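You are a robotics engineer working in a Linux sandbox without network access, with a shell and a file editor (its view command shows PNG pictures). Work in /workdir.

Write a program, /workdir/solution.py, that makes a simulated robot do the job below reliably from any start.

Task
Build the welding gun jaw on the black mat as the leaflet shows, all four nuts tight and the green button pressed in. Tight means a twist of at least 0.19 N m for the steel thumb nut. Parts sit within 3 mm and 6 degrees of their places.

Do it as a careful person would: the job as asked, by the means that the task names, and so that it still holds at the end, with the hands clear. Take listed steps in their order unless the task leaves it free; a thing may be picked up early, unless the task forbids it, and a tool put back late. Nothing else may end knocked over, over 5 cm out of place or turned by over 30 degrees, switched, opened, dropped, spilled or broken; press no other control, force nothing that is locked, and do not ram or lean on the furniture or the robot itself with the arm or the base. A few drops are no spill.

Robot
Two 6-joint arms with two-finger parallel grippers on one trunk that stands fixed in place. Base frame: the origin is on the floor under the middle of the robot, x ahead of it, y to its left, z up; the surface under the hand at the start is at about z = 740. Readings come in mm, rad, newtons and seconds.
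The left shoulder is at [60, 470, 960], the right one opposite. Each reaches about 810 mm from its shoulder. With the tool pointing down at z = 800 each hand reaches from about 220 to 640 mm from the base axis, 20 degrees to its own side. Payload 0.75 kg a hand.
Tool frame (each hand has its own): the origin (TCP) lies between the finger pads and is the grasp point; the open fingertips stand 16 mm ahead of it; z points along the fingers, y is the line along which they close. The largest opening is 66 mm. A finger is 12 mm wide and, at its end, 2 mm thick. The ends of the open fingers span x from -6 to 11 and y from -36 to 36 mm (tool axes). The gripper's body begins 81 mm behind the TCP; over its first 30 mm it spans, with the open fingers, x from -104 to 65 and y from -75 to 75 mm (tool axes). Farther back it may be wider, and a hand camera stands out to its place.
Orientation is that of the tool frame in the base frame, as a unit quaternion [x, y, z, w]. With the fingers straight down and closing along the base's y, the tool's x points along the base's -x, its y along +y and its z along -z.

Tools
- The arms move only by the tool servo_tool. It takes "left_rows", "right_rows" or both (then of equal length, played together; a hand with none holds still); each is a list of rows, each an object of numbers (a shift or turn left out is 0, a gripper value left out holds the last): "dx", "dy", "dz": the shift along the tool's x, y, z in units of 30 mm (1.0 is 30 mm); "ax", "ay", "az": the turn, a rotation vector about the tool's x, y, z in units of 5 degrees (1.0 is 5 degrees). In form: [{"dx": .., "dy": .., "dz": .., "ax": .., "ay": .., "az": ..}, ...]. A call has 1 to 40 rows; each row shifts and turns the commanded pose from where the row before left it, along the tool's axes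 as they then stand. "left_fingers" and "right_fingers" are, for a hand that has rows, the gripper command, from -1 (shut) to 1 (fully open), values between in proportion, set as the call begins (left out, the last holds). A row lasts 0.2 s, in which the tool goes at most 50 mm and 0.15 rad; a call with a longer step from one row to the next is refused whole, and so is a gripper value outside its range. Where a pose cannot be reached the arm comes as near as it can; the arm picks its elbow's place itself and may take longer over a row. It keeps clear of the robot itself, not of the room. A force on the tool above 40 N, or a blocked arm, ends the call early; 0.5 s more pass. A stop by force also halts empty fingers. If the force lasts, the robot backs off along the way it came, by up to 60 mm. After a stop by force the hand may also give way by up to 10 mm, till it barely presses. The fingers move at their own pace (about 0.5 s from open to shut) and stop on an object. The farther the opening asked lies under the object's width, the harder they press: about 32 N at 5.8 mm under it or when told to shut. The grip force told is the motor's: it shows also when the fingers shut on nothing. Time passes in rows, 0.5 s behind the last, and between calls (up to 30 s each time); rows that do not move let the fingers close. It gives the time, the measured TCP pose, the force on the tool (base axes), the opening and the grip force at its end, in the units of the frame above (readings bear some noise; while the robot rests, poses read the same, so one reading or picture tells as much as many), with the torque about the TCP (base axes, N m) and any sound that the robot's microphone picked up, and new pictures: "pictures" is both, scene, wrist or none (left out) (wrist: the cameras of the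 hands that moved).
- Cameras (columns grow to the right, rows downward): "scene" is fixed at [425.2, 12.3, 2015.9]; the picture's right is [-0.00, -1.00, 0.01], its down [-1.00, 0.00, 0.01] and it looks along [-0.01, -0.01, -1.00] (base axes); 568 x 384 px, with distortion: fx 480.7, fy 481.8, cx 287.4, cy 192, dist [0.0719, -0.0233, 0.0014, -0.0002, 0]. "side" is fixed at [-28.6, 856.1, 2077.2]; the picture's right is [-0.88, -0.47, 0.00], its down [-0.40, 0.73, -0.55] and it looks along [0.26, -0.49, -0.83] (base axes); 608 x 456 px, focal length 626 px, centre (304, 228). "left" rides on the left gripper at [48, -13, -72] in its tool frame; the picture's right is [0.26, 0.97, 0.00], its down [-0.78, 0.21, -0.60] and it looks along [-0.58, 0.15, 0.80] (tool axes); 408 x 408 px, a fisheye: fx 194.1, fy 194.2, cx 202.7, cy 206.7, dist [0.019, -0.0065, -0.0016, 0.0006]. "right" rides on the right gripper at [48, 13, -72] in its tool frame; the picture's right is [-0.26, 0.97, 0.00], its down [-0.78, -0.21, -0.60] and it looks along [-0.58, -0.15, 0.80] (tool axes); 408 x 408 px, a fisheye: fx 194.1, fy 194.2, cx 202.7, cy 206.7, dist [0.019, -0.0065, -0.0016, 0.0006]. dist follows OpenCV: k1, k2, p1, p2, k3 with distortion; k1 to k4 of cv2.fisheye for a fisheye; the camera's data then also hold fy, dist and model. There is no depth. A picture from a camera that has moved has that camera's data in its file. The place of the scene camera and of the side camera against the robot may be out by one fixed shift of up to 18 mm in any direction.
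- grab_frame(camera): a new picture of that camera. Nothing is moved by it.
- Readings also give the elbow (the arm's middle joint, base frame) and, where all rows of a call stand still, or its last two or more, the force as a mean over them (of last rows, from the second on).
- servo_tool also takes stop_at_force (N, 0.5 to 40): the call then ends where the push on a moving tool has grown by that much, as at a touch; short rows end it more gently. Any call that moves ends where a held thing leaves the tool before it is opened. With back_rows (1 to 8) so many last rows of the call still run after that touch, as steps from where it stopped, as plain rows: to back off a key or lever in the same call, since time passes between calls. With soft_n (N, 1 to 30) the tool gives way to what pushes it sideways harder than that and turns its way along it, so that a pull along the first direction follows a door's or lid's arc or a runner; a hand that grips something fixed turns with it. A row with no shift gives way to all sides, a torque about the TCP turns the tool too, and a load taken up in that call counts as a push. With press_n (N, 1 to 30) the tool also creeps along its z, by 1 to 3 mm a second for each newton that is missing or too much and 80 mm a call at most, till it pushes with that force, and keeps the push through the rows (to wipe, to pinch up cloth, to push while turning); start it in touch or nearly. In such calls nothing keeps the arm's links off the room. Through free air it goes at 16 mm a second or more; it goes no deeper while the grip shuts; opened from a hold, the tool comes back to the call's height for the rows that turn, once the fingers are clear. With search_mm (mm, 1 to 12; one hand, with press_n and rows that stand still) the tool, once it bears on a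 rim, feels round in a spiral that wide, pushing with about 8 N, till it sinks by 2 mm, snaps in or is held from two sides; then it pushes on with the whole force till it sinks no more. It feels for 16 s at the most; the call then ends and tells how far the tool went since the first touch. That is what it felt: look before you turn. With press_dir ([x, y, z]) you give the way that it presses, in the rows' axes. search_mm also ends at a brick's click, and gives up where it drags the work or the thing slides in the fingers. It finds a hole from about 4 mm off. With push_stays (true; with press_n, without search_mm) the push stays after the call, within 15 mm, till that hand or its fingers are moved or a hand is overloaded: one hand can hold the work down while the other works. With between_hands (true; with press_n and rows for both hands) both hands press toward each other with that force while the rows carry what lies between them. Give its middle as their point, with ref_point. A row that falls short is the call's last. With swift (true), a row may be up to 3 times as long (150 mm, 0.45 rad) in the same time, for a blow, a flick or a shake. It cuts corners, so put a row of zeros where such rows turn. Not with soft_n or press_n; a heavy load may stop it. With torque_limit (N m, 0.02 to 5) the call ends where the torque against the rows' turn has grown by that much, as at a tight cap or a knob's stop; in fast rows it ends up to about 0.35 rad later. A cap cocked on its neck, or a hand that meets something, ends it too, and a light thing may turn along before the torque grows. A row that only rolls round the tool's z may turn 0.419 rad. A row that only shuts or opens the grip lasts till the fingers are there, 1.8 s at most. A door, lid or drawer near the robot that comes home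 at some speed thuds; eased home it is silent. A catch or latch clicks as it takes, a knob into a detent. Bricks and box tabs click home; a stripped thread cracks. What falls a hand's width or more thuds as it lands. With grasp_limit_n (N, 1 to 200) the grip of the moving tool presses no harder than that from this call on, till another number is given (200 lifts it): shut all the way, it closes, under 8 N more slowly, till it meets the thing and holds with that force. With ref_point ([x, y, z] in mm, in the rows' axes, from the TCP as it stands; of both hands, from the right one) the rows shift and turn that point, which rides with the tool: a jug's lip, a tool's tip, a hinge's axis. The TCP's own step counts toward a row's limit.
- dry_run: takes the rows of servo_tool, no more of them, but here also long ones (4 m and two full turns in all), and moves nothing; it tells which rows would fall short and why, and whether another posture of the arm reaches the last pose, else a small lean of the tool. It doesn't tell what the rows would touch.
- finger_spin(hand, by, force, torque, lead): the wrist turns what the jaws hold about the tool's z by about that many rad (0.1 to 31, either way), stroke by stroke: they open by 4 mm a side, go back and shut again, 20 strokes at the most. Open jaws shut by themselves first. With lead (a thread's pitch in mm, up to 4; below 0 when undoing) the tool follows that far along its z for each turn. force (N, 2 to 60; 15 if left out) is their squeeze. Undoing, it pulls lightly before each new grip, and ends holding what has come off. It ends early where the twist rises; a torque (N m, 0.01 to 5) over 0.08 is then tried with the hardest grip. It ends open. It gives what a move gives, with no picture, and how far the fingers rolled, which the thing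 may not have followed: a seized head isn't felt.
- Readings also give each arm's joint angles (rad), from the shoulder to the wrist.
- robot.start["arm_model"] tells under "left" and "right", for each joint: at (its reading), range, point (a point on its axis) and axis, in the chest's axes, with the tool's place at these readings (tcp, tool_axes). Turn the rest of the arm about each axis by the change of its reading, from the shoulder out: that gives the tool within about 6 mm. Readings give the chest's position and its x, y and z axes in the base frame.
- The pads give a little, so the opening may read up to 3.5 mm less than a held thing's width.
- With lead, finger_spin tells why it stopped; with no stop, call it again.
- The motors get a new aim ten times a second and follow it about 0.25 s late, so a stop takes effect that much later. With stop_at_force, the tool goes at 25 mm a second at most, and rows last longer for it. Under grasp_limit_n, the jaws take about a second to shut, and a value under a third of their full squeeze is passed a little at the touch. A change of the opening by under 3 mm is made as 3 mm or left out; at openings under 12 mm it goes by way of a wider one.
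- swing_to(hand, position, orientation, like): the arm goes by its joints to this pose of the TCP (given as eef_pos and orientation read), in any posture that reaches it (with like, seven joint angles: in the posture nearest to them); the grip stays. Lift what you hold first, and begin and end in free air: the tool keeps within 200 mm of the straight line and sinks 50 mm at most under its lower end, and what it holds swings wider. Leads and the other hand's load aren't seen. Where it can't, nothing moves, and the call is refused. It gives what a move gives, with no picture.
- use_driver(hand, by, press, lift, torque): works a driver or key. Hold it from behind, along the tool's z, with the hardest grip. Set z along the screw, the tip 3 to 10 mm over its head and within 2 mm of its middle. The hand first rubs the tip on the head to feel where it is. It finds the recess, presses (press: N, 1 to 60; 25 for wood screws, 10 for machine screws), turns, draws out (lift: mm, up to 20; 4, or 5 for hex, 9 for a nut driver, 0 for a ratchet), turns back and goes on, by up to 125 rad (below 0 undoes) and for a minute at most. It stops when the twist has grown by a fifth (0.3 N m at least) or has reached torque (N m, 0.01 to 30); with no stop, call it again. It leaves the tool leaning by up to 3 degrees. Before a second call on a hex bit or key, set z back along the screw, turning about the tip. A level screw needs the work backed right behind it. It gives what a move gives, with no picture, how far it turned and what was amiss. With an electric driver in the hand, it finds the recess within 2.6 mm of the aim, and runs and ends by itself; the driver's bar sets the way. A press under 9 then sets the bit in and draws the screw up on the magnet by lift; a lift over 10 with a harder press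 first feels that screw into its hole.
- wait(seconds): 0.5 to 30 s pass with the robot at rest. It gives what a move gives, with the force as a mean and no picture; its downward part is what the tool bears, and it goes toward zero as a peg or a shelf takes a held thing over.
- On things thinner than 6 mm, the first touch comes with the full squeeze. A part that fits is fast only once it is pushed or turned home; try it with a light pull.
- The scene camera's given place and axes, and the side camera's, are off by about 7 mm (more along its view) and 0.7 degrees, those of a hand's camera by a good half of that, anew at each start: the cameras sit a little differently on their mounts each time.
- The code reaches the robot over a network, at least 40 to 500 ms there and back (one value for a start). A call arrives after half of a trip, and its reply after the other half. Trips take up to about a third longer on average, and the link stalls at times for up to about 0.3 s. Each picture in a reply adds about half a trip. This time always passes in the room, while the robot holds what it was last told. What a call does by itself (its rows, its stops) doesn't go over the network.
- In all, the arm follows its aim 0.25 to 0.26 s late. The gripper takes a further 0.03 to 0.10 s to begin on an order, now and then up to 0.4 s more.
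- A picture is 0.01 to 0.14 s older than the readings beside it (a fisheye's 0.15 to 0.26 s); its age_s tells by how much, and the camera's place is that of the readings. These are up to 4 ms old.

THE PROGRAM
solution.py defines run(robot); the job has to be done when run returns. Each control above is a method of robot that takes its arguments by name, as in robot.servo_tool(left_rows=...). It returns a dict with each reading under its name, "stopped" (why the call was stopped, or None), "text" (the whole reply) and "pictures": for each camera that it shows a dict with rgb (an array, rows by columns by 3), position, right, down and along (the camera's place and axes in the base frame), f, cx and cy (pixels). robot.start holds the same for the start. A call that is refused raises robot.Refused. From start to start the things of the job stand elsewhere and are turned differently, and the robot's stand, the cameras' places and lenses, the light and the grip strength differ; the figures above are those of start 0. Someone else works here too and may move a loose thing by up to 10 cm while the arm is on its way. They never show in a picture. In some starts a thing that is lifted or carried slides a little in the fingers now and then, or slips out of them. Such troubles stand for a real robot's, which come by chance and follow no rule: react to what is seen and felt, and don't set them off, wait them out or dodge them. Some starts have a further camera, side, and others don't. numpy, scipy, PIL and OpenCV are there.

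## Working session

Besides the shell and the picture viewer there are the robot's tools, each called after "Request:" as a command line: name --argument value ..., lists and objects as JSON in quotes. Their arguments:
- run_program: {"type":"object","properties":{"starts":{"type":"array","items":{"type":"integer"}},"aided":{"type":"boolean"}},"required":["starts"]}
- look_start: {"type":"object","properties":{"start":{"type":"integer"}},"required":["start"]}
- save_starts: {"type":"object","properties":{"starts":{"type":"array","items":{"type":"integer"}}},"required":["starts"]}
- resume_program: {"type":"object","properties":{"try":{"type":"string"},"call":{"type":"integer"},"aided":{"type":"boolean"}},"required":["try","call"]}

Start 0 reads:
time: 0.0
left_eef_pos: [347.9, 691.7, 1021.4]
left_orientation: [0.0, 1.0, -0.01, -0.015]
left_force: [1.1, 0.5, 0.5]
left_wrist_torque: [-0.02, 0.02, -0.01]
left_width: 66.1
left_grip_force: 0.1
left_joint angles: [-0.656, 0.045, 0.0, 1.646, -0.002, 1.489, -0.656]
left_elbow: [118.1, 513.8, 1256.9]
right_eef_pos: [379.5, -175.9, 982.2]
right_orientation: [-0.001, 1.0, -0.004, -0.004]
right_force: [0.0, -0.4, 0.2]
right_wrist_torque: [-0.03, 0.03, 0.02]
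right_width: 66.1
right_grip_force: 0.1
right_joint angles: [0.745, 0.281, 0.0, 1.456, 0.0, 1.415, 0.742]
right_elbow: [162.9, -375.2, 1232.0]
chest position: [0.0, -0.1, 959.9]
chest axes: [[1.0, -0.0002, 0.0], [0.0002, 1.0, 0.0], [0.0, 0.0, 1.0]]
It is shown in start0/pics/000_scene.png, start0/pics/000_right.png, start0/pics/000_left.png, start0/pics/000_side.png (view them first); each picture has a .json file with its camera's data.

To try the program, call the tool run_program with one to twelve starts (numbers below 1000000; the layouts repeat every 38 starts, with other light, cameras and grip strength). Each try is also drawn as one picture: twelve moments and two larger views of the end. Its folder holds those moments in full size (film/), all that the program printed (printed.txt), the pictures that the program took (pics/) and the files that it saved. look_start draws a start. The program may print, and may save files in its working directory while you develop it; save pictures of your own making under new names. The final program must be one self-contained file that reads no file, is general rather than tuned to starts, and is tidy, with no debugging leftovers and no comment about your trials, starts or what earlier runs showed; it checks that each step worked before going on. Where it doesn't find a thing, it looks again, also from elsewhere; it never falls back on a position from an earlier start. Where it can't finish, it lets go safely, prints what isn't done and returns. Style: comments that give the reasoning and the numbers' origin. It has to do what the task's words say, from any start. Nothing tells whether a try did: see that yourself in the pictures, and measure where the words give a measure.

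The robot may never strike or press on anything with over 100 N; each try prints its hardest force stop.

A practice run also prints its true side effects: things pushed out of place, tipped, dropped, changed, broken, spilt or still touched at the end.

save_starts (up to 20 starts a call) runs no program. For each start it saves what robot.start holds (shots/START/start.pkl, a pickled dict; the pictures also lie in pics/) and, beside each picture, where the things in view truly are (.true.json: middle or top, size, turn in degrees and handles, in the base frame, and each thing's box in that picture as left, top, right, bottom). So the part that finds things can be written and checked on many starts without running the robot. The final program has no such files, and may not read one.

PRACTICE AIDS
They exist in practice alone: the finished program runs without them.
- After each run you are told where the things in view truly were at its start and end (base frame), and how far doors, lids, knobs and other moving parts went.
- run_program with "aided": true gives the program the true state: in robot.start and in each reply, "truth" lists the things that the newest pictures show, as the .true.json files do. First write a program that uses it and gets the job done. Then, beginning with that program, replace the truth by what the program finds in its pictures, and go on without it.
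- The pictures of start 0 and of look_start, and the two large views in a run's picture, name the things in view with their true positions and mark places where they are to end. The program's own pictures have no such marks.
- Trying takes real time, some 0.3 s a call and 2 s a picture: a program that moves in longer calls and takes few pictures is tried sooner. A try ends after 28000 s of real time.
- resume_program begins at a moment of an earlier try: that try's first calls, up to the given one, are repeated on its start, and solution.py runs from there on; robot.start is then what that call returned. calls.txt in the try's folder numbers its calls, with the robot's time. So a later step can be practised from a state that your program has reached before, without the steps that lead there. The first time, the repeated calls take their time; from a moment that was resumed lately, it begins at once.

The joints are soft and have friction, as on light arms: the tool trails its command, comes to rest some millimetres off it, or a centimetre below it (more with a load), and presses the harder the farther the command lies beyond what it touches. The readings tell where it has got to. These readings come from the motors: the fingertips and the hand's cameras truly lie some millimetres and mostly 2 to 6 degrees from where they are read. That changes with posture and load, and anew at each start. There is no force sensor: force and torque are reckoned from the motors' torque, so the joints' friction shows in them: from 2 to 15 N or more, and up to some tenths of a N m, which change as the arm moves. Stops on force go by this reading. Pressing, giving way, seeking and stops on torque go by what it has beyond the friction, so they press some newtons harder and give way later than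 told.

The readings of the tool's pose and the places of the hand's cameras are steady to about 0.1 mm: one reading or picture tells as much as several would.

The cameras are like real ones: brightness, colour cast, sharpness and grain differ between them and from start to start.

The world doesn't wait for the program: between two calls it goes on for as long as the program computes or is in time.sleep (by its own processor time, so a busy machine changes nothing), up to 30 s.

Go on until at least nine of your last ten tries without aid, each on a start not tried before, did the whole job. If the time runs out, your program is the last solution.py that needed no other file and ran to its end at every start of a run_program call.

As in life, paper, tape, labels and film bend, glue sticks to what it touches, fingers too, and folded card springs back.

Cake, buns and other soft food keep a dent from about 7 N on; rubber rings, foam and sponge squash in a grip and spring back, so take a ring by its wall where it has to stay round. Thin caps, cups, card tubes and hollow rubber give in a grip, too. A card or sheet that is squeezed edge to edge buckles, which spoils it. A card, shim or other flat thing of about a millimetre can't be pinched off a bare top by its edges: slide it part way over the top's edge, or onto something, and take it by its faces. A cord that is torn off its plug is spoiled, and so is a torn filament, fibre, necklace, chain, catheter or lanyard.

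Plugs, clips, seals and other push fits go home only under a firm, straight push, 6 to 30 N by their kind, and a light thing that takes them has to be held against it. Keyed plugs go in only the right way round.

```bash
cd /workdir; ls -laR . | head -60; nproc; free -g; python3 -V; pip list 2>/dev/null | head -50
```

```text
.:
total 16
drwxr-xr-x  4 agent agent 4096 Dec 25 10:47 .
drwxr-xr-x 22 root  root  4096 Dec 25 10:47 ..
drwxr-xr-x  2 agent agent 4096 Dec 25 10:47 pics
drwxr-xr-x  3 agent agent 4096 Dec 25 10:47 start0

./pics:
total 8
drwxr-xr-x 2 agent agent 4096 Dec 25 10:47 .
drwxr-xr-x 4 agent agent 4096 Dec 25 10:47 ..

./start0:
total 12
drwxr-xr-x 3 agent agent 4096 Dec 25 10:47 .
drwxr-xr-x 4 agent agent 4096 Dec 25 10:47 ..
drwxr-xr-x 2 agent agent 4096 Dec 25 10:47 pics

./start0/pics:
total 1156
drwxr-xr-x 2 agent agent   4096 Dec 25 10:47 .
drwxr-xr-x 3 agent agent   4096 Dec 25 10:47 ..
-rw-r--r-- 1 agent agent    272 Jan  1  1970 000_left.json
-rw-r--r-- 1 agent agent 224642 Jan  1  1970 000_left.png
-rw-r--r-- 1 agent agent    273 Jan  1  1970 000_right.json
-rw-r--r-- 1 agent agent 233510 Jan  1  1970 000_right.png
-rw-r--r-- 1 agent agent    269 Jan  1  1970 000_scene.json
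-rw-r--r-- 1 agent agent 280999 Jan  1  1970 000_scene.png
-rw-r--r-- 1 agent agent    195 Jan  1  1970 000_side.json
-rw-r--r-- 1 agent agent 409932 Jan  1  1970 000_side.png
2
               total        used        free      shared  buff/cache   available
Mem:               3           0           3           0           0           3
Swap:              0           0           0
Python 3.13.15
```

View /workdir/start0/pics/000_scene.png

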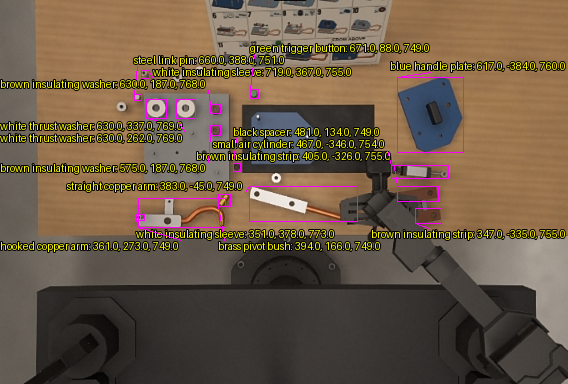

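View /workdir/start0/pics/000_right.png

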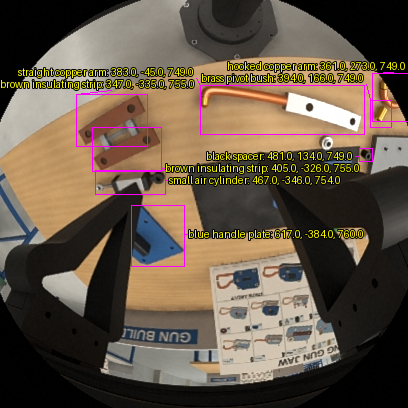

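View /workdir/start0/pics/000_left.png

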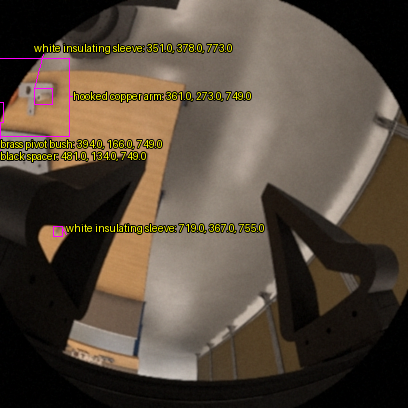

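View /workdir/start0/pics/000_side.png

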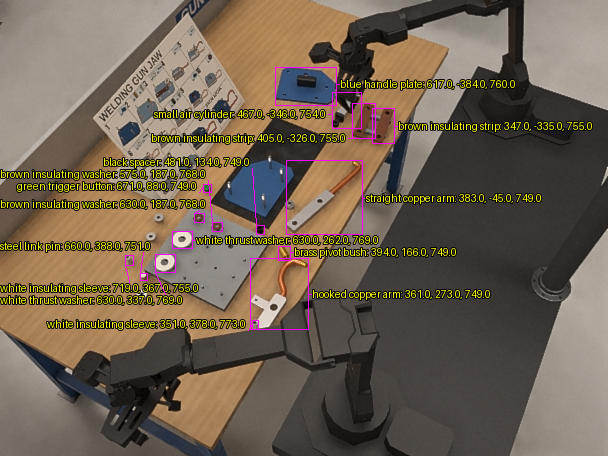

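Request:
save_starts --starts '[0,1,2,3,4,5,6,7,8,9,10,11,12,13,14,15,16,17,18,19]'

```text
shots/0: start.pkl, pics/000_scene.true.json, pics/000_right.true.json, pics/000_left.true.json, pics/000_side.true.json
shots/1: start.pkl, pics/000_scene.true.json, pics/000_right.true.json, pics/000_left.true.json, pics/000_side.true.json
shots/2: start.pkl, pics/000_scene.true.json, pics/000_right.true.json, pics/000_left.true.json, pics/000_side.true.json
shots/3: start.pkl, pics/000_scene.true.json, pics/000_right.true.json, pics/000_left.true.json, pics/000_side.true.json
shots/4: start.pkl, pics/000_scene.true.json, pics/000_right.true.json, pics/000_left.true.json, pics/000_side.true.json
shots/5: start.pkl, pics/000_scene.true.json, pics/000_right.true.json, pics/000_left.true.json, pics/000_side.true.json
shots/6: start.pkl, pics/000_scene.true.json, pics/000_right.true.json, pics/000_left.true.json, pics/000_side.true.json
shots/7: start.pkl, pics/000_scene.true.json, pics/000_right.true.json, pics/000_left.true.json, pics/000_side.true.json
shots/8: start.pkl, pics/000_scene.true.json, pics/000_right.true.json, pics/000_left.true.json, pics/000_side.true.json
shots/9: start.pkl, pics/000_scene.true.json, pics/000_right.true.json, pics/000_left.true.json, pics/000_side.true.json
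shots/10: start.pkl, pics/000_scene.true.json, pics/000_right.true.json, pics/000_left.true.json, pics/000_side.true.json
shots/11: start.pkl, pics/000_scene.true.json, pics/000_right.true.json, pics/000_left.true.json, pics/000_side.true.json
shots/12: start.pkl, pics/000_scene.true.json, pics/000_right.true.json, pics/000_left.true.json, pics/000_side.true.json
shots/13: start.pkl, pics/000_scene.true.json, pics/000_right.true.json, pics/000_left.true.json, pics/000_side.true.json
shots/14: start.pkl, pics/000_scene.true.json, pics/000_right.true.json, pics/000_left.true.json, pics/000_side.true.json
shots/15: start.pkl, pics/000_scene.true.json, pics/000_right.true.json, pics/000_left.true.json, pics/000_side.true.json
shots/16: start.pkl, pics/000_scene.true.json, pics/000_right.true.json, pics/000_left.true.json, pics/000_side.true.json
shots/17: start.pkl, pics/000_scene.true.json, pics/000_right.true.json, pics/000_left.true.json, pics/000_side.true.json
shots/18: start.pkl, pics/000_scene.true.json, pics/000_right.true.json, pics/000_left.true.json, pics/000_side.true.json
shots/19: start.pkl, pics/000_scene.true.json, pics/000_right.true.json, pics/000_left.true.json, pics/000_side.true.json
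```

```bash
cd /workdir; ls shots/0 shots/0/pics; cat shots/0/pics/000_scene.true.json; echo; cat shots/0/pics/000_side.true.json; python3 -c "
import pickle
s=pickle.load(open('shots/0/start.pkl','rb'))
for k,v in s.items():
    if k=='pictures':
        for c,p in v.items(): print(c,{a:(b.shape if hasattr(b,'shape') else b) for a,b in p.items()})
    else: print(k,repr(v))
"
```

```text
shots/0:
pics
start.pkl

shots/0/pics:
000_left.json
000_left.png
000_left.true.json
000_right.json
000_right.png
000_right.true.json
000_scene.json
000_scene.png
000_scene.true.json
000_side.json
000_side.png
000_side.true.json
{"time_s": 0.0, "things": [{"name": "brown insulating strip", "centre": [347.0, -335.0, 755.0], "size": [130.0, 30.0, 6.0], "yaw": -81.0, "tilt": 0, "foot_top_z": [752.0, 758.0], "box": [415, 208, 441, 223]}, {"name": "white insulating sleeve", "centre": [719.0, 367.0, 755.0], "size": [13.0, 13.0, 30.0], "yaw": 10.0, "tilt": 0, "foot_top_z": [740.0, 770.0], "box": [141, 70, 149, 78]}, {"name": "white thrust washer", "centre": [630.0, 337.0, 769.0], "size": [48.0, 48.0, 6.0], "yaw": -90.0, "tilt": 0, "foot_top_z": [766.0, 772.0], "box": [146, 99, 166, 118]}, {"name": "brown insulating washer", "centre": [630.0, 187.0, 768.0], "size": [24.0, 24.0, 5.0], "yaw": -90.0, "tilt": 0, "foot_top_z": [766.0, 771.0], "box": [210, 104, 220, 113]}, {"name": "brown insulating strip", "centre": [405.0, -326.0, 755.0], "size": [130.0, 30.0, 6.0], "yaw": -81.0, "tilt": 0, "foot_top_z": [752.0, 758.0], "box": [397, 186, 438, 201]}, {"name": "white insulating sleeve", "centre": [351.0, 378.0, 773.0], "size": [13.0, 13.0, 30.0], "yaw": 22.0, "tilt": 0, "foot_top_z": [758.0, 788.0], "box": [136, 214, 144, 220]}, {"name": "white thrust washer", "centre": [630.0, 262.0, 769.0], "size":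 [48.0, 48.0, 6.0], "yaw": -90.0, "tilt": 0, "foot_top_z": [766.0, 772.0], "box": [176, 99, 195, 118]}, {"name": "brown insulating washer", "centre": [575.0, 187.0, 768.0], "size": [24.0, 24.0, 5.0], "yaw": -90.0, "tilt": 0, "foot_top_z": [766.0, 771.0], "box": [210, 125, 220, 135]}, {"name": "straight copper arm", "centre": [383.0, -45.0, 749.0], "size": [290.0, 45.0, 22.0], "yaw": -106.0, "tilt": 0, "foot_top_z": [738.0, 760.0], "box": [249, 186, 357, 221]}, {"name": "brass pivot bush", "centre": [394.0, 166.0, 749.0], "size": [18.0, 18.0, 30.0], "yaw": 56.0, "tilt": 90, "foot_top_z": [738.0, 760.0], "box": [218, 194, 230, 206]}, {"name": "hooked copper arm", "centre": [361.0, 273.0, 749.0], "size": [226.0, 76.0, 23.0], "yaw": -92.0, "tilt": 0, "foot_top_z": [738.0, 760.0], "box": [138, 198, 225, 227]}, {"name": "small air cylinder", "centre": [467.0, -346.0, 754.0], "size": [145.0, 28.0, 28.0], "yaw": -96.0, "tilt": 0, "foot_top_z": [740.0, 768.0], "box": [391, 165, 448, 178]}, {"name": "steel link pin", "centre": [660.0, 388.0, 751.0], "size": [14.0, 14.0, 23.0], "yaw": 123.0, "tilt": 0, "foot_top_z": [740.0, 763.0], "box": [134, 94, 141, 100]}, {"name": "black spacer", "centre": [481.0, 134.0, 749.0], "size": [18.0, 18.0, 18.0], "yaw": 95.0, "tilt": 0, "foot_top_z": [740.0, 758.0], "box": [233, 163, 240, 171]}, {"name": "blue handle plate", "centre": [617.0, -384.0, 760.0], "size": [173.0, 136.0, 40.0], "yaw": -160.0, "tilt": 0, "foot_top_z": [740.0, 780.0], "box": [397, 77, 463, 152]}, {"name": "green trigger button", "centre": [671.0, 88.0, 749.0], "size": [20.0, 20.0, 19.0], "yaw": 108.0, "tilt": 0, "foot_top_z": [740.0, 759.0], "box": [250, 89, 258, 98]}]}
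{"time_s": 0.0, "things": [{"name": "brown insulating strip", "centre": [347.0, -335.0, 755.0], "size": [130.0, 30.0, 6.0], "yaw": -81.0, "tilt": 0, "foot_top_z": [752.0, 758.0], "box": [372, 108, 394, 143]}, {"name": "white insulating sleeve", "centre": [719.0, 367.0, 755.0], "size": [13.0, 13.0, 30.0], "yaw": 10.0, "tilt": 0, "foot_top_z": [740.0, 770.0], "box": [125, 255, 133, 265]}, {"name": "white thrust washer", "centre": [630.0, 337.0, 769.0], "size": [48.0, 48.0, 6.0], "yaw": -90.0, "tilt": 0, "foot_top_z": [766.0, 772.0], "box": [155, 254, 175, 272]}, {"name": "brown insulating washer", "centre": [630.0, 187.0, 768.0], "size": [24.0, 24.0, 5.0], "yaw": -90.0, "tilt": 0, "foot_top_z": [766.0, 771.0], "box": [194, 213, 204, 222]}, {"name": "brown insulating strip", "centre": [405.0, -326.0, 755.0], "size": [130.0, 30.0, 6.0], "yaw": -81.0, "tilt": 0, "foot_top_z": [752.0, 758.0], "box": [352, 103, 375, 138]}, {"name": "white insulating sleeve", "centre": [351.0, 378.0, 773.0], "size": [13.0, 13.0, 30.0], "yaw": 22.0, "tilt": 0, "foot_top_z": [758.0, 788.0], "box": [252, 320, 258, 329]}, {"name": "white thrust washer", "centre": [630.0, 262.0, 769.0], "size": [48.0, 48.0, 6.0], "yaw": -90.0, "tilt": 0, "foot_top_z": [766.0, 772.0], "box": [172, 231, 192, 248]}, {"name": "brown insulating washer", "centre": [575.0, 187.0, 768.0], "size": [24.0, 24.0, 5.0], "yaw": -90.0, "tilt": 0, "foot_top_z": [766.0, 771.0], "box": [212, 222, 222, 231]}, {"name": "straight copper arm", "centre": [383.0, -45.0, 749.0], "size": [290.0, 45.0, 22.0], "yaw": -106.0, "tilt": 0, "foot_top_z": [738.0, 760.0], "box": [286, 160, 362, 234]}, {"name": "brass pivot bush", "centre": [394.0, 166.0, 749.0], "size": [18.0, 18.0, 30.0], "yaw": 56.0, "tilt": 90, "foot_top_z": [738.0, 760.0], "box":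 [278, 246, 290, 260]}, {"name": "hooked copper arm", "centre": [361.0, 273.0, 749.0], "size": [226.0, 76.0, 23.0], "yaw": -92.0, "tilt": 0, "foot_top_z": [738.0, 760.0], "box": [250, 258, 308, 329]}, {"name": "small air cylinder", "centre": [467.0, -346.0, 754.0], "size": [145.0, 28.0, 28.0], "yaw": -96.0, "tilt": 0, "foot_top_z": [740.0, 768.0], "box": [332, 92, 361, 128]}, {"name": "steel link pin", "centre": [660.0, 388.0, 751.0], "size": [14.0, 14.0, 23.0], "yaw": 123.0, "tilt": 0, "foot_top_z": [740.0, 763.0], "box": [140, 273, 147, 280]}, {"name": "black spacer", "centre": [481.0, 134.0, 749.0], "size": [18.0, 18.0, 18.0], "yaw": 95.0, "tilt": 0, "foot_top_z": [740.0, 758.0], "box": [256, 225, 264, 234]}, {"name": "blue handle plate", "centre": [617.0, -384.0, 760.0], "size": [173.0, 136.0, 40.0], "yaw": -160.0, "tilt": 0, "foot_top_z": [740.0, 780.0], "box": [275, 67, 336, 105]}, {"name": "green trigger button", "centre": [671.0, 88.0, 749.0], "size": [20.0, 20.0, 19.0], "yaw": 108.0, "tilt": 0, "foot_top_z": [740.0, 759.0], "box": [203, 184, 211, 192]}]}stopped None
text 'time: 0.0\nleft_eef_pos: [347.9, 691.7, 1021.4]\nleft_orientation: [0.0, 1.0, -0.01, -0.015]\nleft_force: [1.1, 0.5, 0.5]\nleft_wrist_torque: [-0.02, 0.02, -0.01]\nleft_width: 66.1\nleft_grip_force: 0.1\nleft_joint angles: [-0.656, 0.045, 0.0, 1.646, -0.002, 1.489, -0.656]\nleft_elbow: [118.1, 513.8, 1256.9]\nright_eef_pos: [379.5, -175.9, 982.2]\nright_orientation: [-0.001, 1.0, -0.004, -0.004]\nright_force: [0.0, -0.4, 0.2]\nright_wrist_torque: [-0.03, 0.03, 0.02]\nright_width: 66.1\nright_grip_force: 0.1\nright_joint angles: [0.745, 0.281, 0.0, 1.456, 0.0, 1.415, 0.742]\nright_elbow: [162.9, -375.2, 1232.0]\nchest position: [0.0, -0.1, 959.9]\nchest axes: [[1.0, -0.0002, 0.0], [0.0002, 1.0,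 0.0], [0.0, 0.0, 1.0]]'
time 0.0
left_eef_pos [347.9, 691.7, 1021.4]
left_orientation [0.0, 1.0, -0.01, -0.015]
left_force [1.1, 0.5, 0.5]
left_wrist_torque [-0.02, 0.02, -0.01]
left_width 66.1
left_grip_force 0.1
left_joint angles [-0.656, 0.045, 0.0, 1.646, -0.002, 1.489, -0.656]
left_elbow [118.1, 513.8, 1256.9]
right_eef_pos [379.5, -175.9, 982.2]
right_orientation [-0.001, 1.0, -0.004, -0.004]
right_force [0.0, -0.4, 0.2]
right_wrist_torque [-0.03, 0.03, 0.02]
right_width 66.1
right_grip_force 0.1
right_joint angles [0.745, 0.281, 0.0, 1.456, 0.0, 1.415, 0.742]
right_elbow [162.9, -375.2, 1232.0]
chest position [0.0, -0.1, 959.9]
chest axes [[1.0, -0.0002, 0.0], [0.0002, 1.0, 0.0], [0.0, 0.0, 1.0]]
scene {'position': (3,), 'right': (3,), 'down': (3,), 'along': (3,), 'f': 480.7, 'cx': 287.4, 'cy': 192.0, 'fy': 481.8, 'dist': (5,), 'model': 'radial', 'age_s': 0.045, 'rgb': (384, 568, 3)}
right {'position': (3,), 'right': (3,), 'down': (3,), 'along': (3,), 'f': 194.1, 'cx': 202.7, 'cy': 206.7, 'fy': 194.2, 'dist': (4,), 'model': 'fisheye', 'age_s': 0.235, 'rgb': (408, 408, 3)}
left {'position': (3,), 'right': (3,), 'down': (3,), 'along': (3,), 'f': 194.1, 'cx': 202.7, 'cy': 206.7, 'fy': 194.2, 'dist': (4,), 'model': 'fisheye', 'age_s': 0.201, 'rgb': (408, 408, 3)}
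side {'position': (3,), 'right': (3,), 'down': (3,), 'along': (3,), 'f': 626.4, 'cx': 304.0, 'cy': 228.0, 'age_s': 0.043, 'rgb': (456, 608, 3)}
arm_model {'left': {'at': [-0.65555, 0.04468, 0.0, 1.64602, -0.00209, 1.48859, -0.65537], 'range': [[-3.05433, 3.05433], [-1.81514, 1.22173], [0.0, 0.0], [0.03491, 3.10669], [-3.05433, 3.05433], [-1.8326, 2.19911], [-3.05433, 3.05433]], 'point': [[60.0, 470.0, -48.1], [60.0, 470.0, 0.0], [60.0, 470.0, 0.0], [117.8, 514.4, 297.0], [275.2, 635.5, 273.1], [353.9, 696.0, 261.2], [350.6, 693.8, 156.5]], 'axis': [[0.0, 0.0, -1.0], [-0.6097, 0.7927, 0.0], [0.0, 0.0, 0.0], [-0.6097, 0.7927, 0.0], [-0.787, -0.6053, 0.1196], [-0.6095, 0.7928, 0.0021], [0.0311, 0.0213, 0.9993]], 'slides': [False, False, False, False, False, False, False], 'tcp': [347.7, 691.8, 61.6], 'tool_axes': [[-0.9995, -0.0004, 0.0303], [-0.0011, 0.9998, -0.0212], [-0.0303, -0.0213, -0.9993]]}, 'right': {'at': [0.74473, 0.2817, 0.0, 1.45595, -0.00017, 1.41564, 0.74194], 'range': [[-3.05433, 3.05433], [-1.81514, 1.22173], [0.0, 0.0], [0.03491, 3.10669], [-3.05433, 3.05433], [-1.8326, 2.19911], [-3.05433, 3.05433]], 'point': [[60.0, -470.0, -48.0], [60.0, -470.0, 0.0], [60.0, -470.0, 0.0], [163.4, -374.7, 271.6], [308.4, -241.0, 238.4], [380.9, -174.2, 221.8], [380.0, -175.0, 117.1]], 'axis': [[0.0, 0.0, 1.0], [-0.6777, 0.7353, 0.0], [0.0, 0.0, 0.0], [-0.6777, 0.7353, 0.0], [0.7251, 0.6683, -0.1661], [-0.6778, 0.7353, -0.0002], [-0.0084, -0.008, -0.9999]], 'slides': [False, False, False, False, False, False, False], 'tcp': [379.3, -175.8, 22.1], 'tool_axes': [[-1.0, -0.0019, 0.0076], [-0.002, 1.0, -0.008], [-0.0076, -0.008, -0.9999]]}}
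```

```bash
cd /workdir; mkdir -p v; python3 -c "
import cv2
for c in ['scene','side','right']:
    im=cv2.imread(f'shots/0/pics/000_{c}.png'); cv2.imwrite(f'v/s0_{c}.png',cv2.resize(im,None,fx=3,fy=3,interpolation=cv2.INTER_CUBIC))
"
```

```text
(no output)
```

View /workdir/v/s0_scene.png

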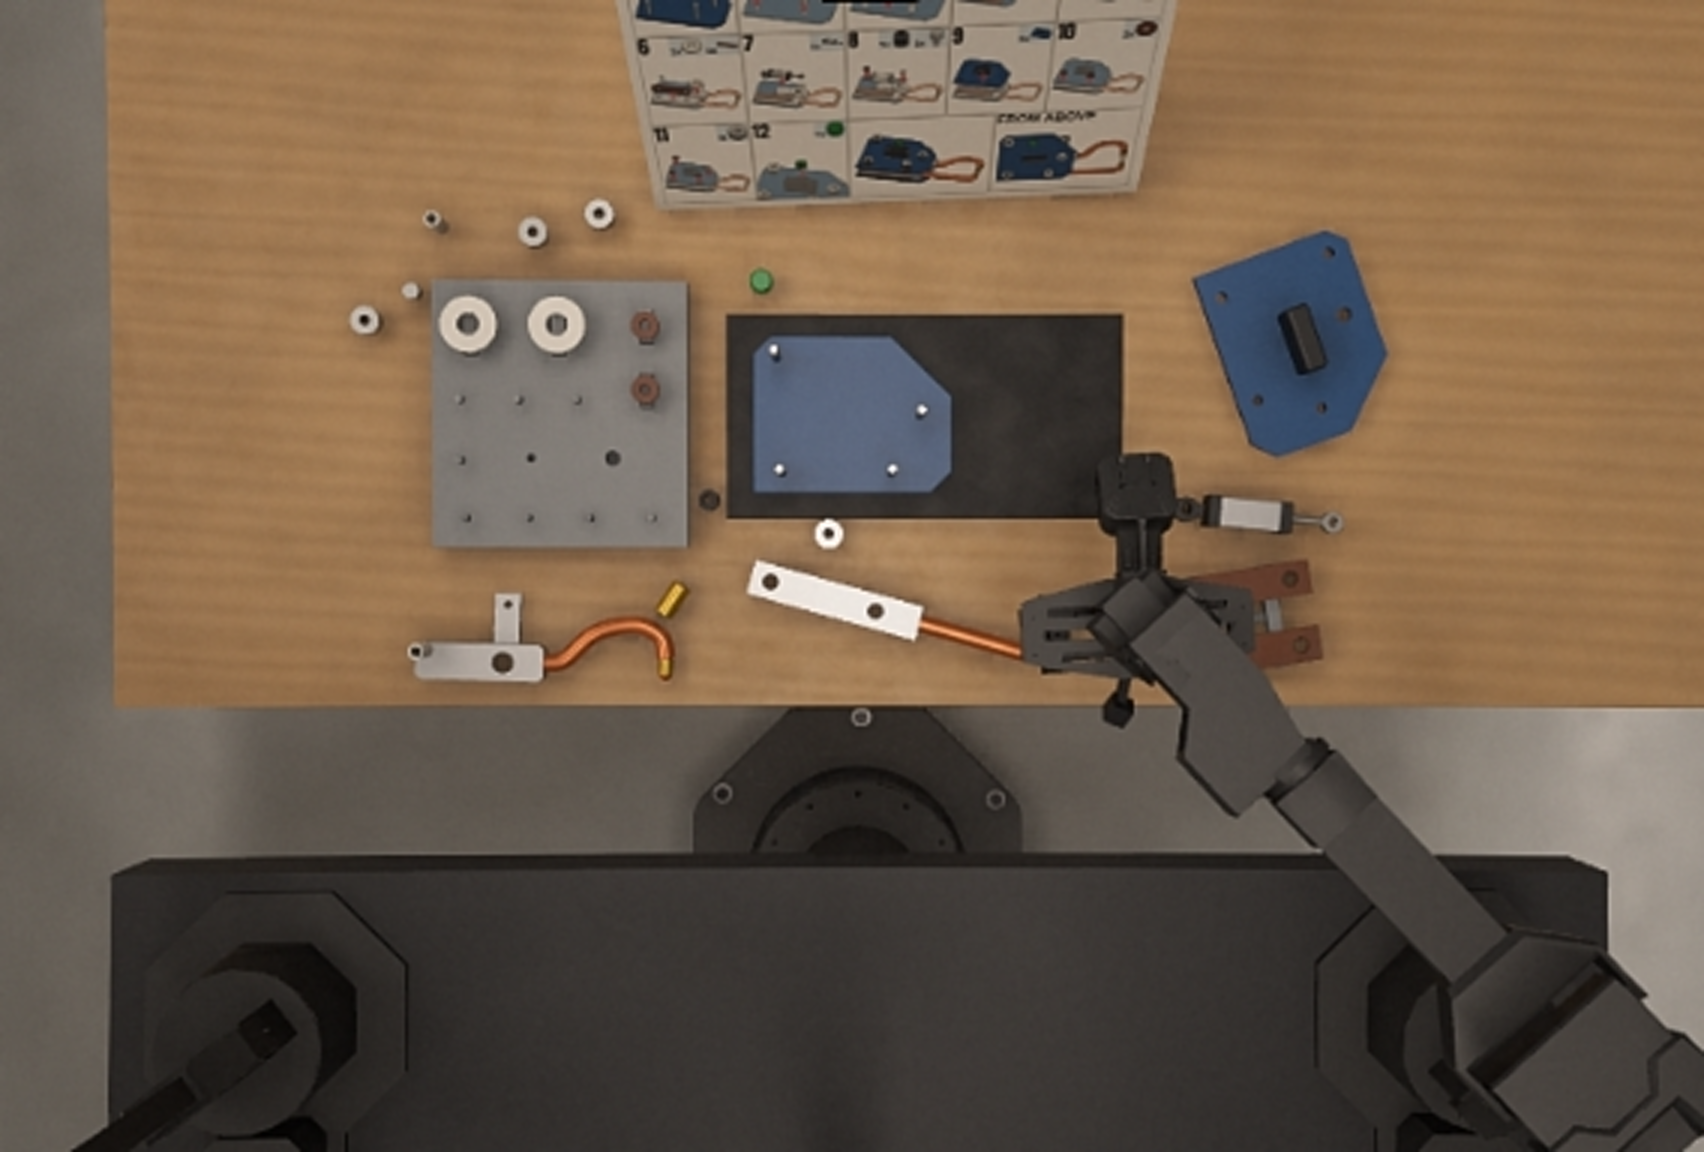

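View /workdir/v/s0_side.png

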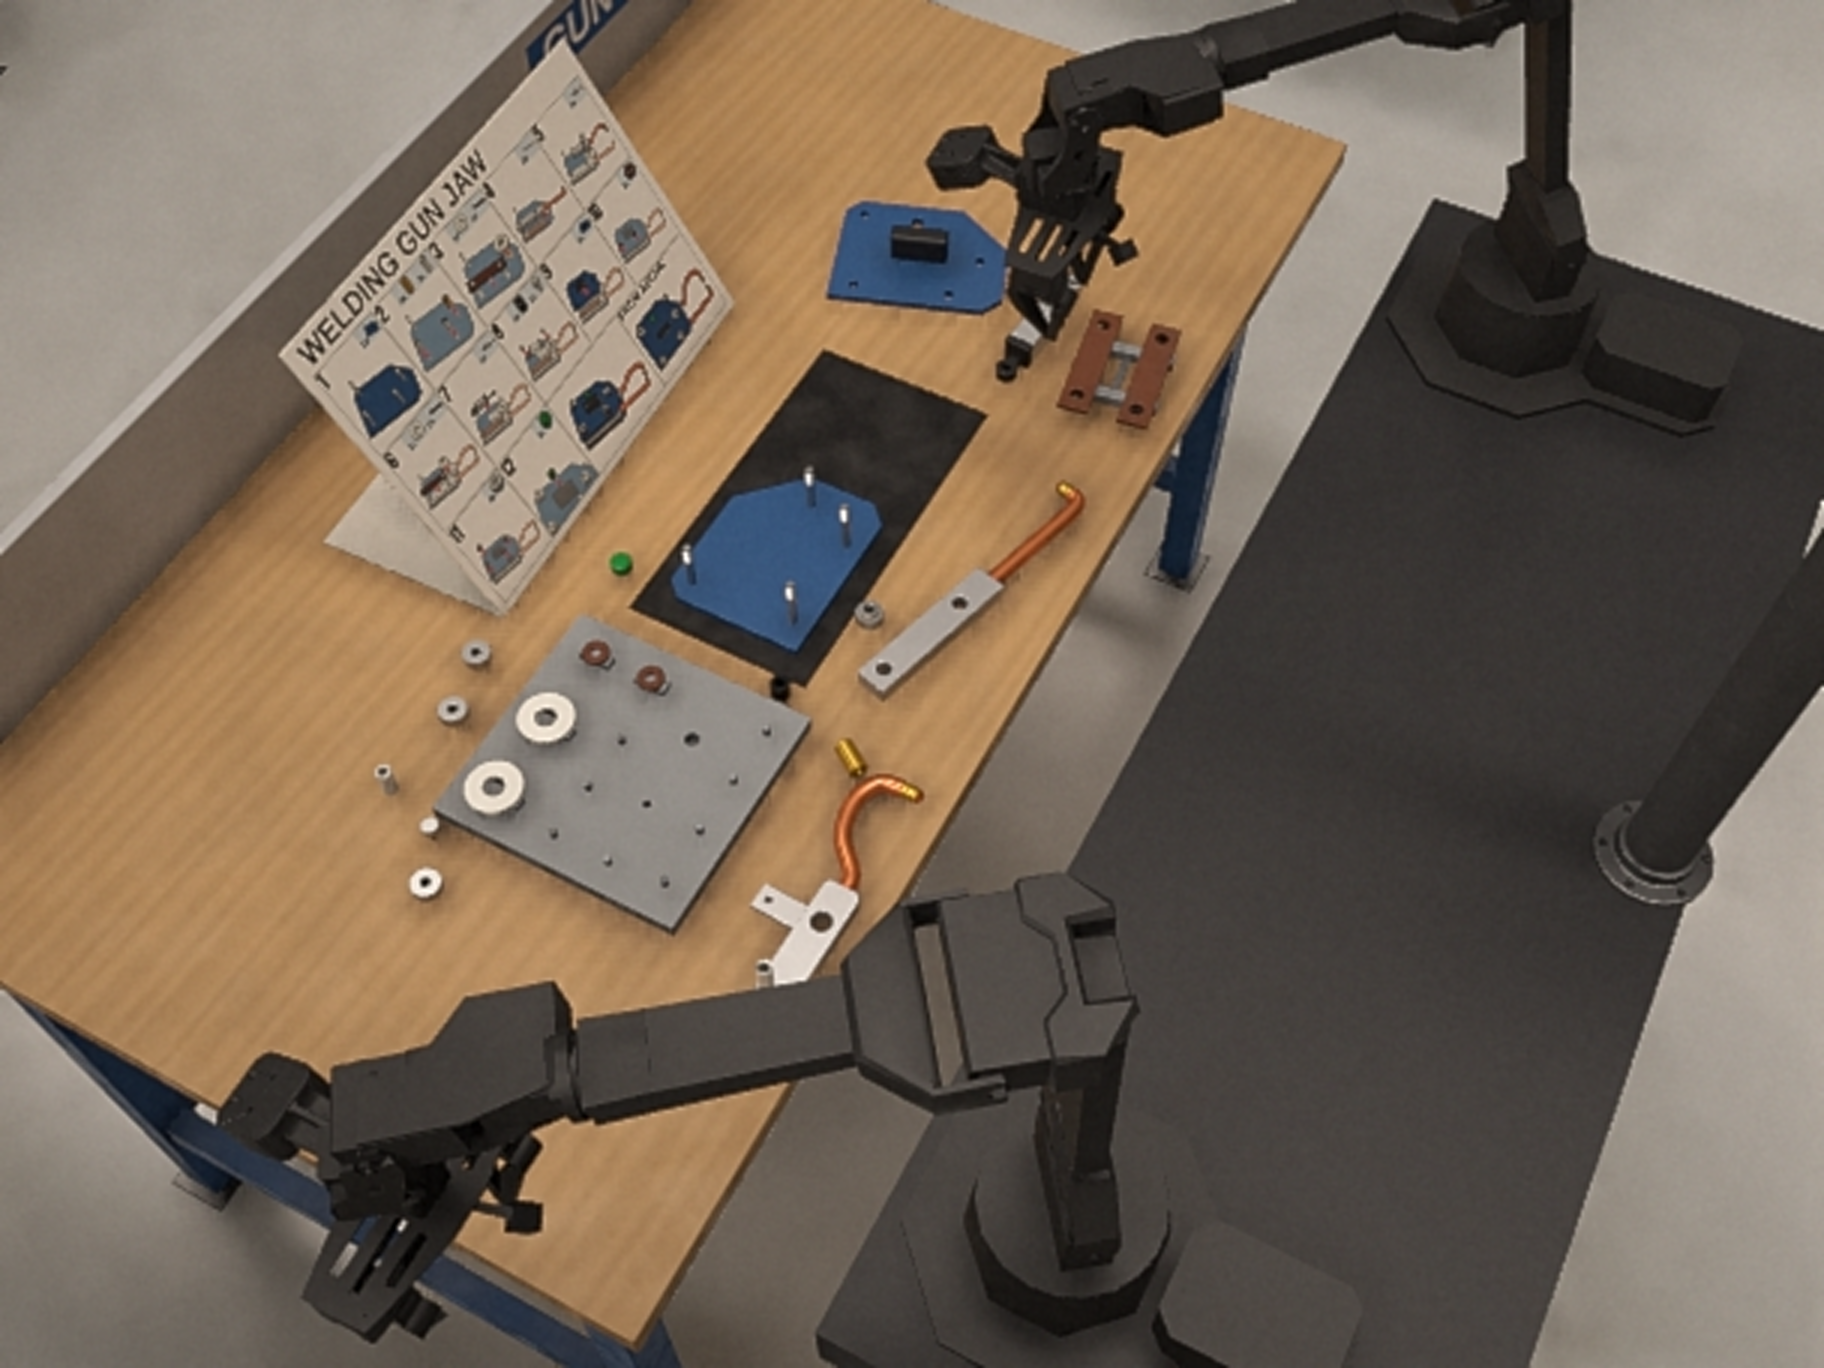

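Request:
save_starts --starts '[20,21,22,23,24,25,26,27,28,29,30,31,32,33,34,35,36,37]'

```text
shots/20: start.pkl, pics/000_scene.true.json, pics/000_right.true.json, pics/000_left.true.json, pics/000_side.true.json
shots/21: start.pkl, pics/000_scene.true.json, pics/000_right.true.json, pics/000_left.true.json, pics/000_side.true.json
shots/22: start.pkl, pics/000_scene.true.json, pics/000_right.true.json, pics/000_left.true.json, pics/000_side.true.json
shots/23: start.pkl, pics/000_scene.true.json, pics/000_right.true.json, pics/000_left.true.json, pics/000_side.true.json
shots/24: start.pkl, pics/000_scene.true.json, pics/000_right.true.json, pics/000_left.true.json, pics/000_side.true.json
shots/25: start.pkl, pics/000_scene.true.json, pics/000_right.true.json, pics/000_left.true.json, pics/000_side.true.json
shots/26: start.pkl, pics/000_scene.true.json, pics/000_right.true.json, pics/000_left.true.json, pics/000_side.true.json
shots/27: start.pkl, pics/000_scene.true.json, pics/000_right.true.json, pics/000_left.true.json, pics/000_side.true.json
shots/28: start.pkl, pics/000_scene.true.json, pics/000_right.true.json, pics/000_left.true.json, pics/000_side.true.json
shots/29: start.pkl, pics/000_scene.true.json, pics/000_right.true.json, pics/000_left.true.json, pics/000_side.true.json
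shots/30: start.pkl, pics/000_scene.true.json, pics/000_right.true.json, pics/000_left.true.json, pics/000_side.true.json
shots/31: start.pkl, pics/000_scene.true.json, pics/000_right.true.json, pics/000_left.true.json, pics/000_side.true.json
shots/32: start.pkl, pics/000_scene.true.json, pics/000_right.true.json, pics/000_left.true.json, pics/000_side.true.json
shots/33: start.pkl, pics/000_scene.true.json, pics/000_right.true.json, pics/000_left.true.json, pics/000_side.true.json
shots/34: start.pkl, pics/000_scene.true.json, pics/000_right.true.json, pics/000_left.true.json, pics/000_side.true.json
shots/35: start.pkl, pics/000_scene.true.json, pics/000_right.true.json, pics/000_left.true.json, pics/000_side.true.json
shots/36: start.pkl, pics/000_scene.true.json, pics/000_right.true.json, pics/000_left.true.json, pics/000_side.true.json
shots/37: start.pkl, pics/000_scene.true.json, pics/000_right.true.json, pics/000_left.true.json, pics/000_side.true.json
```

```bash
cd /workdir; python3 -c "
import cv2, numpy as np
for g in range(0,20,6):
    ims=[]
    for s in range(g,min(g+6,20)):
        im=cv2.imread(f'shots/{s}/pics/000_scene.png'); 
        print(s,im.shape)
        im=cv2.resize(im,None,fx=900/im.shape[1],fy=900/im.shape[1],interpolation=cv2.INTER_CUBIC)
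        c=np.zeros((480,900,3),np.uint8); c[:min(480,im.shape[0])]=im[:480]
        cv2.putText(c,str(s),(10,30),0,1,(0,255,255),2)
        ims.append(c)
    while len(ims)<6: ims.append(ims[0]*0)
    cv2.imwrite(f'v/m{g}.png',np.vstack([np.hstack(ims[i:i+2]) for i in (0,2,4)]))
"
```

```text
0 (384, 568, 3)
1 (384, 568, 3)
2 (384, 568, 3)
3 (384, 568, 3)
4 (384, 568, 3)
5 (384, 568, 3)
6 (384, 568, 3)
7 (384, 568, 3)
8 (384, 568, 3)
9 (384, 568, 3)
10 (384, 568, 3)
11 (384, 568, 3)
12 (384, 568, 3)
13 (384, 568, 3)
14 (384, 568, 3)
15 (384, 568, 3)
16 (384, 568, 3)
17 (384, 568, 3)
18 (384, 568, 3)
19 (384, 568, 3)
```

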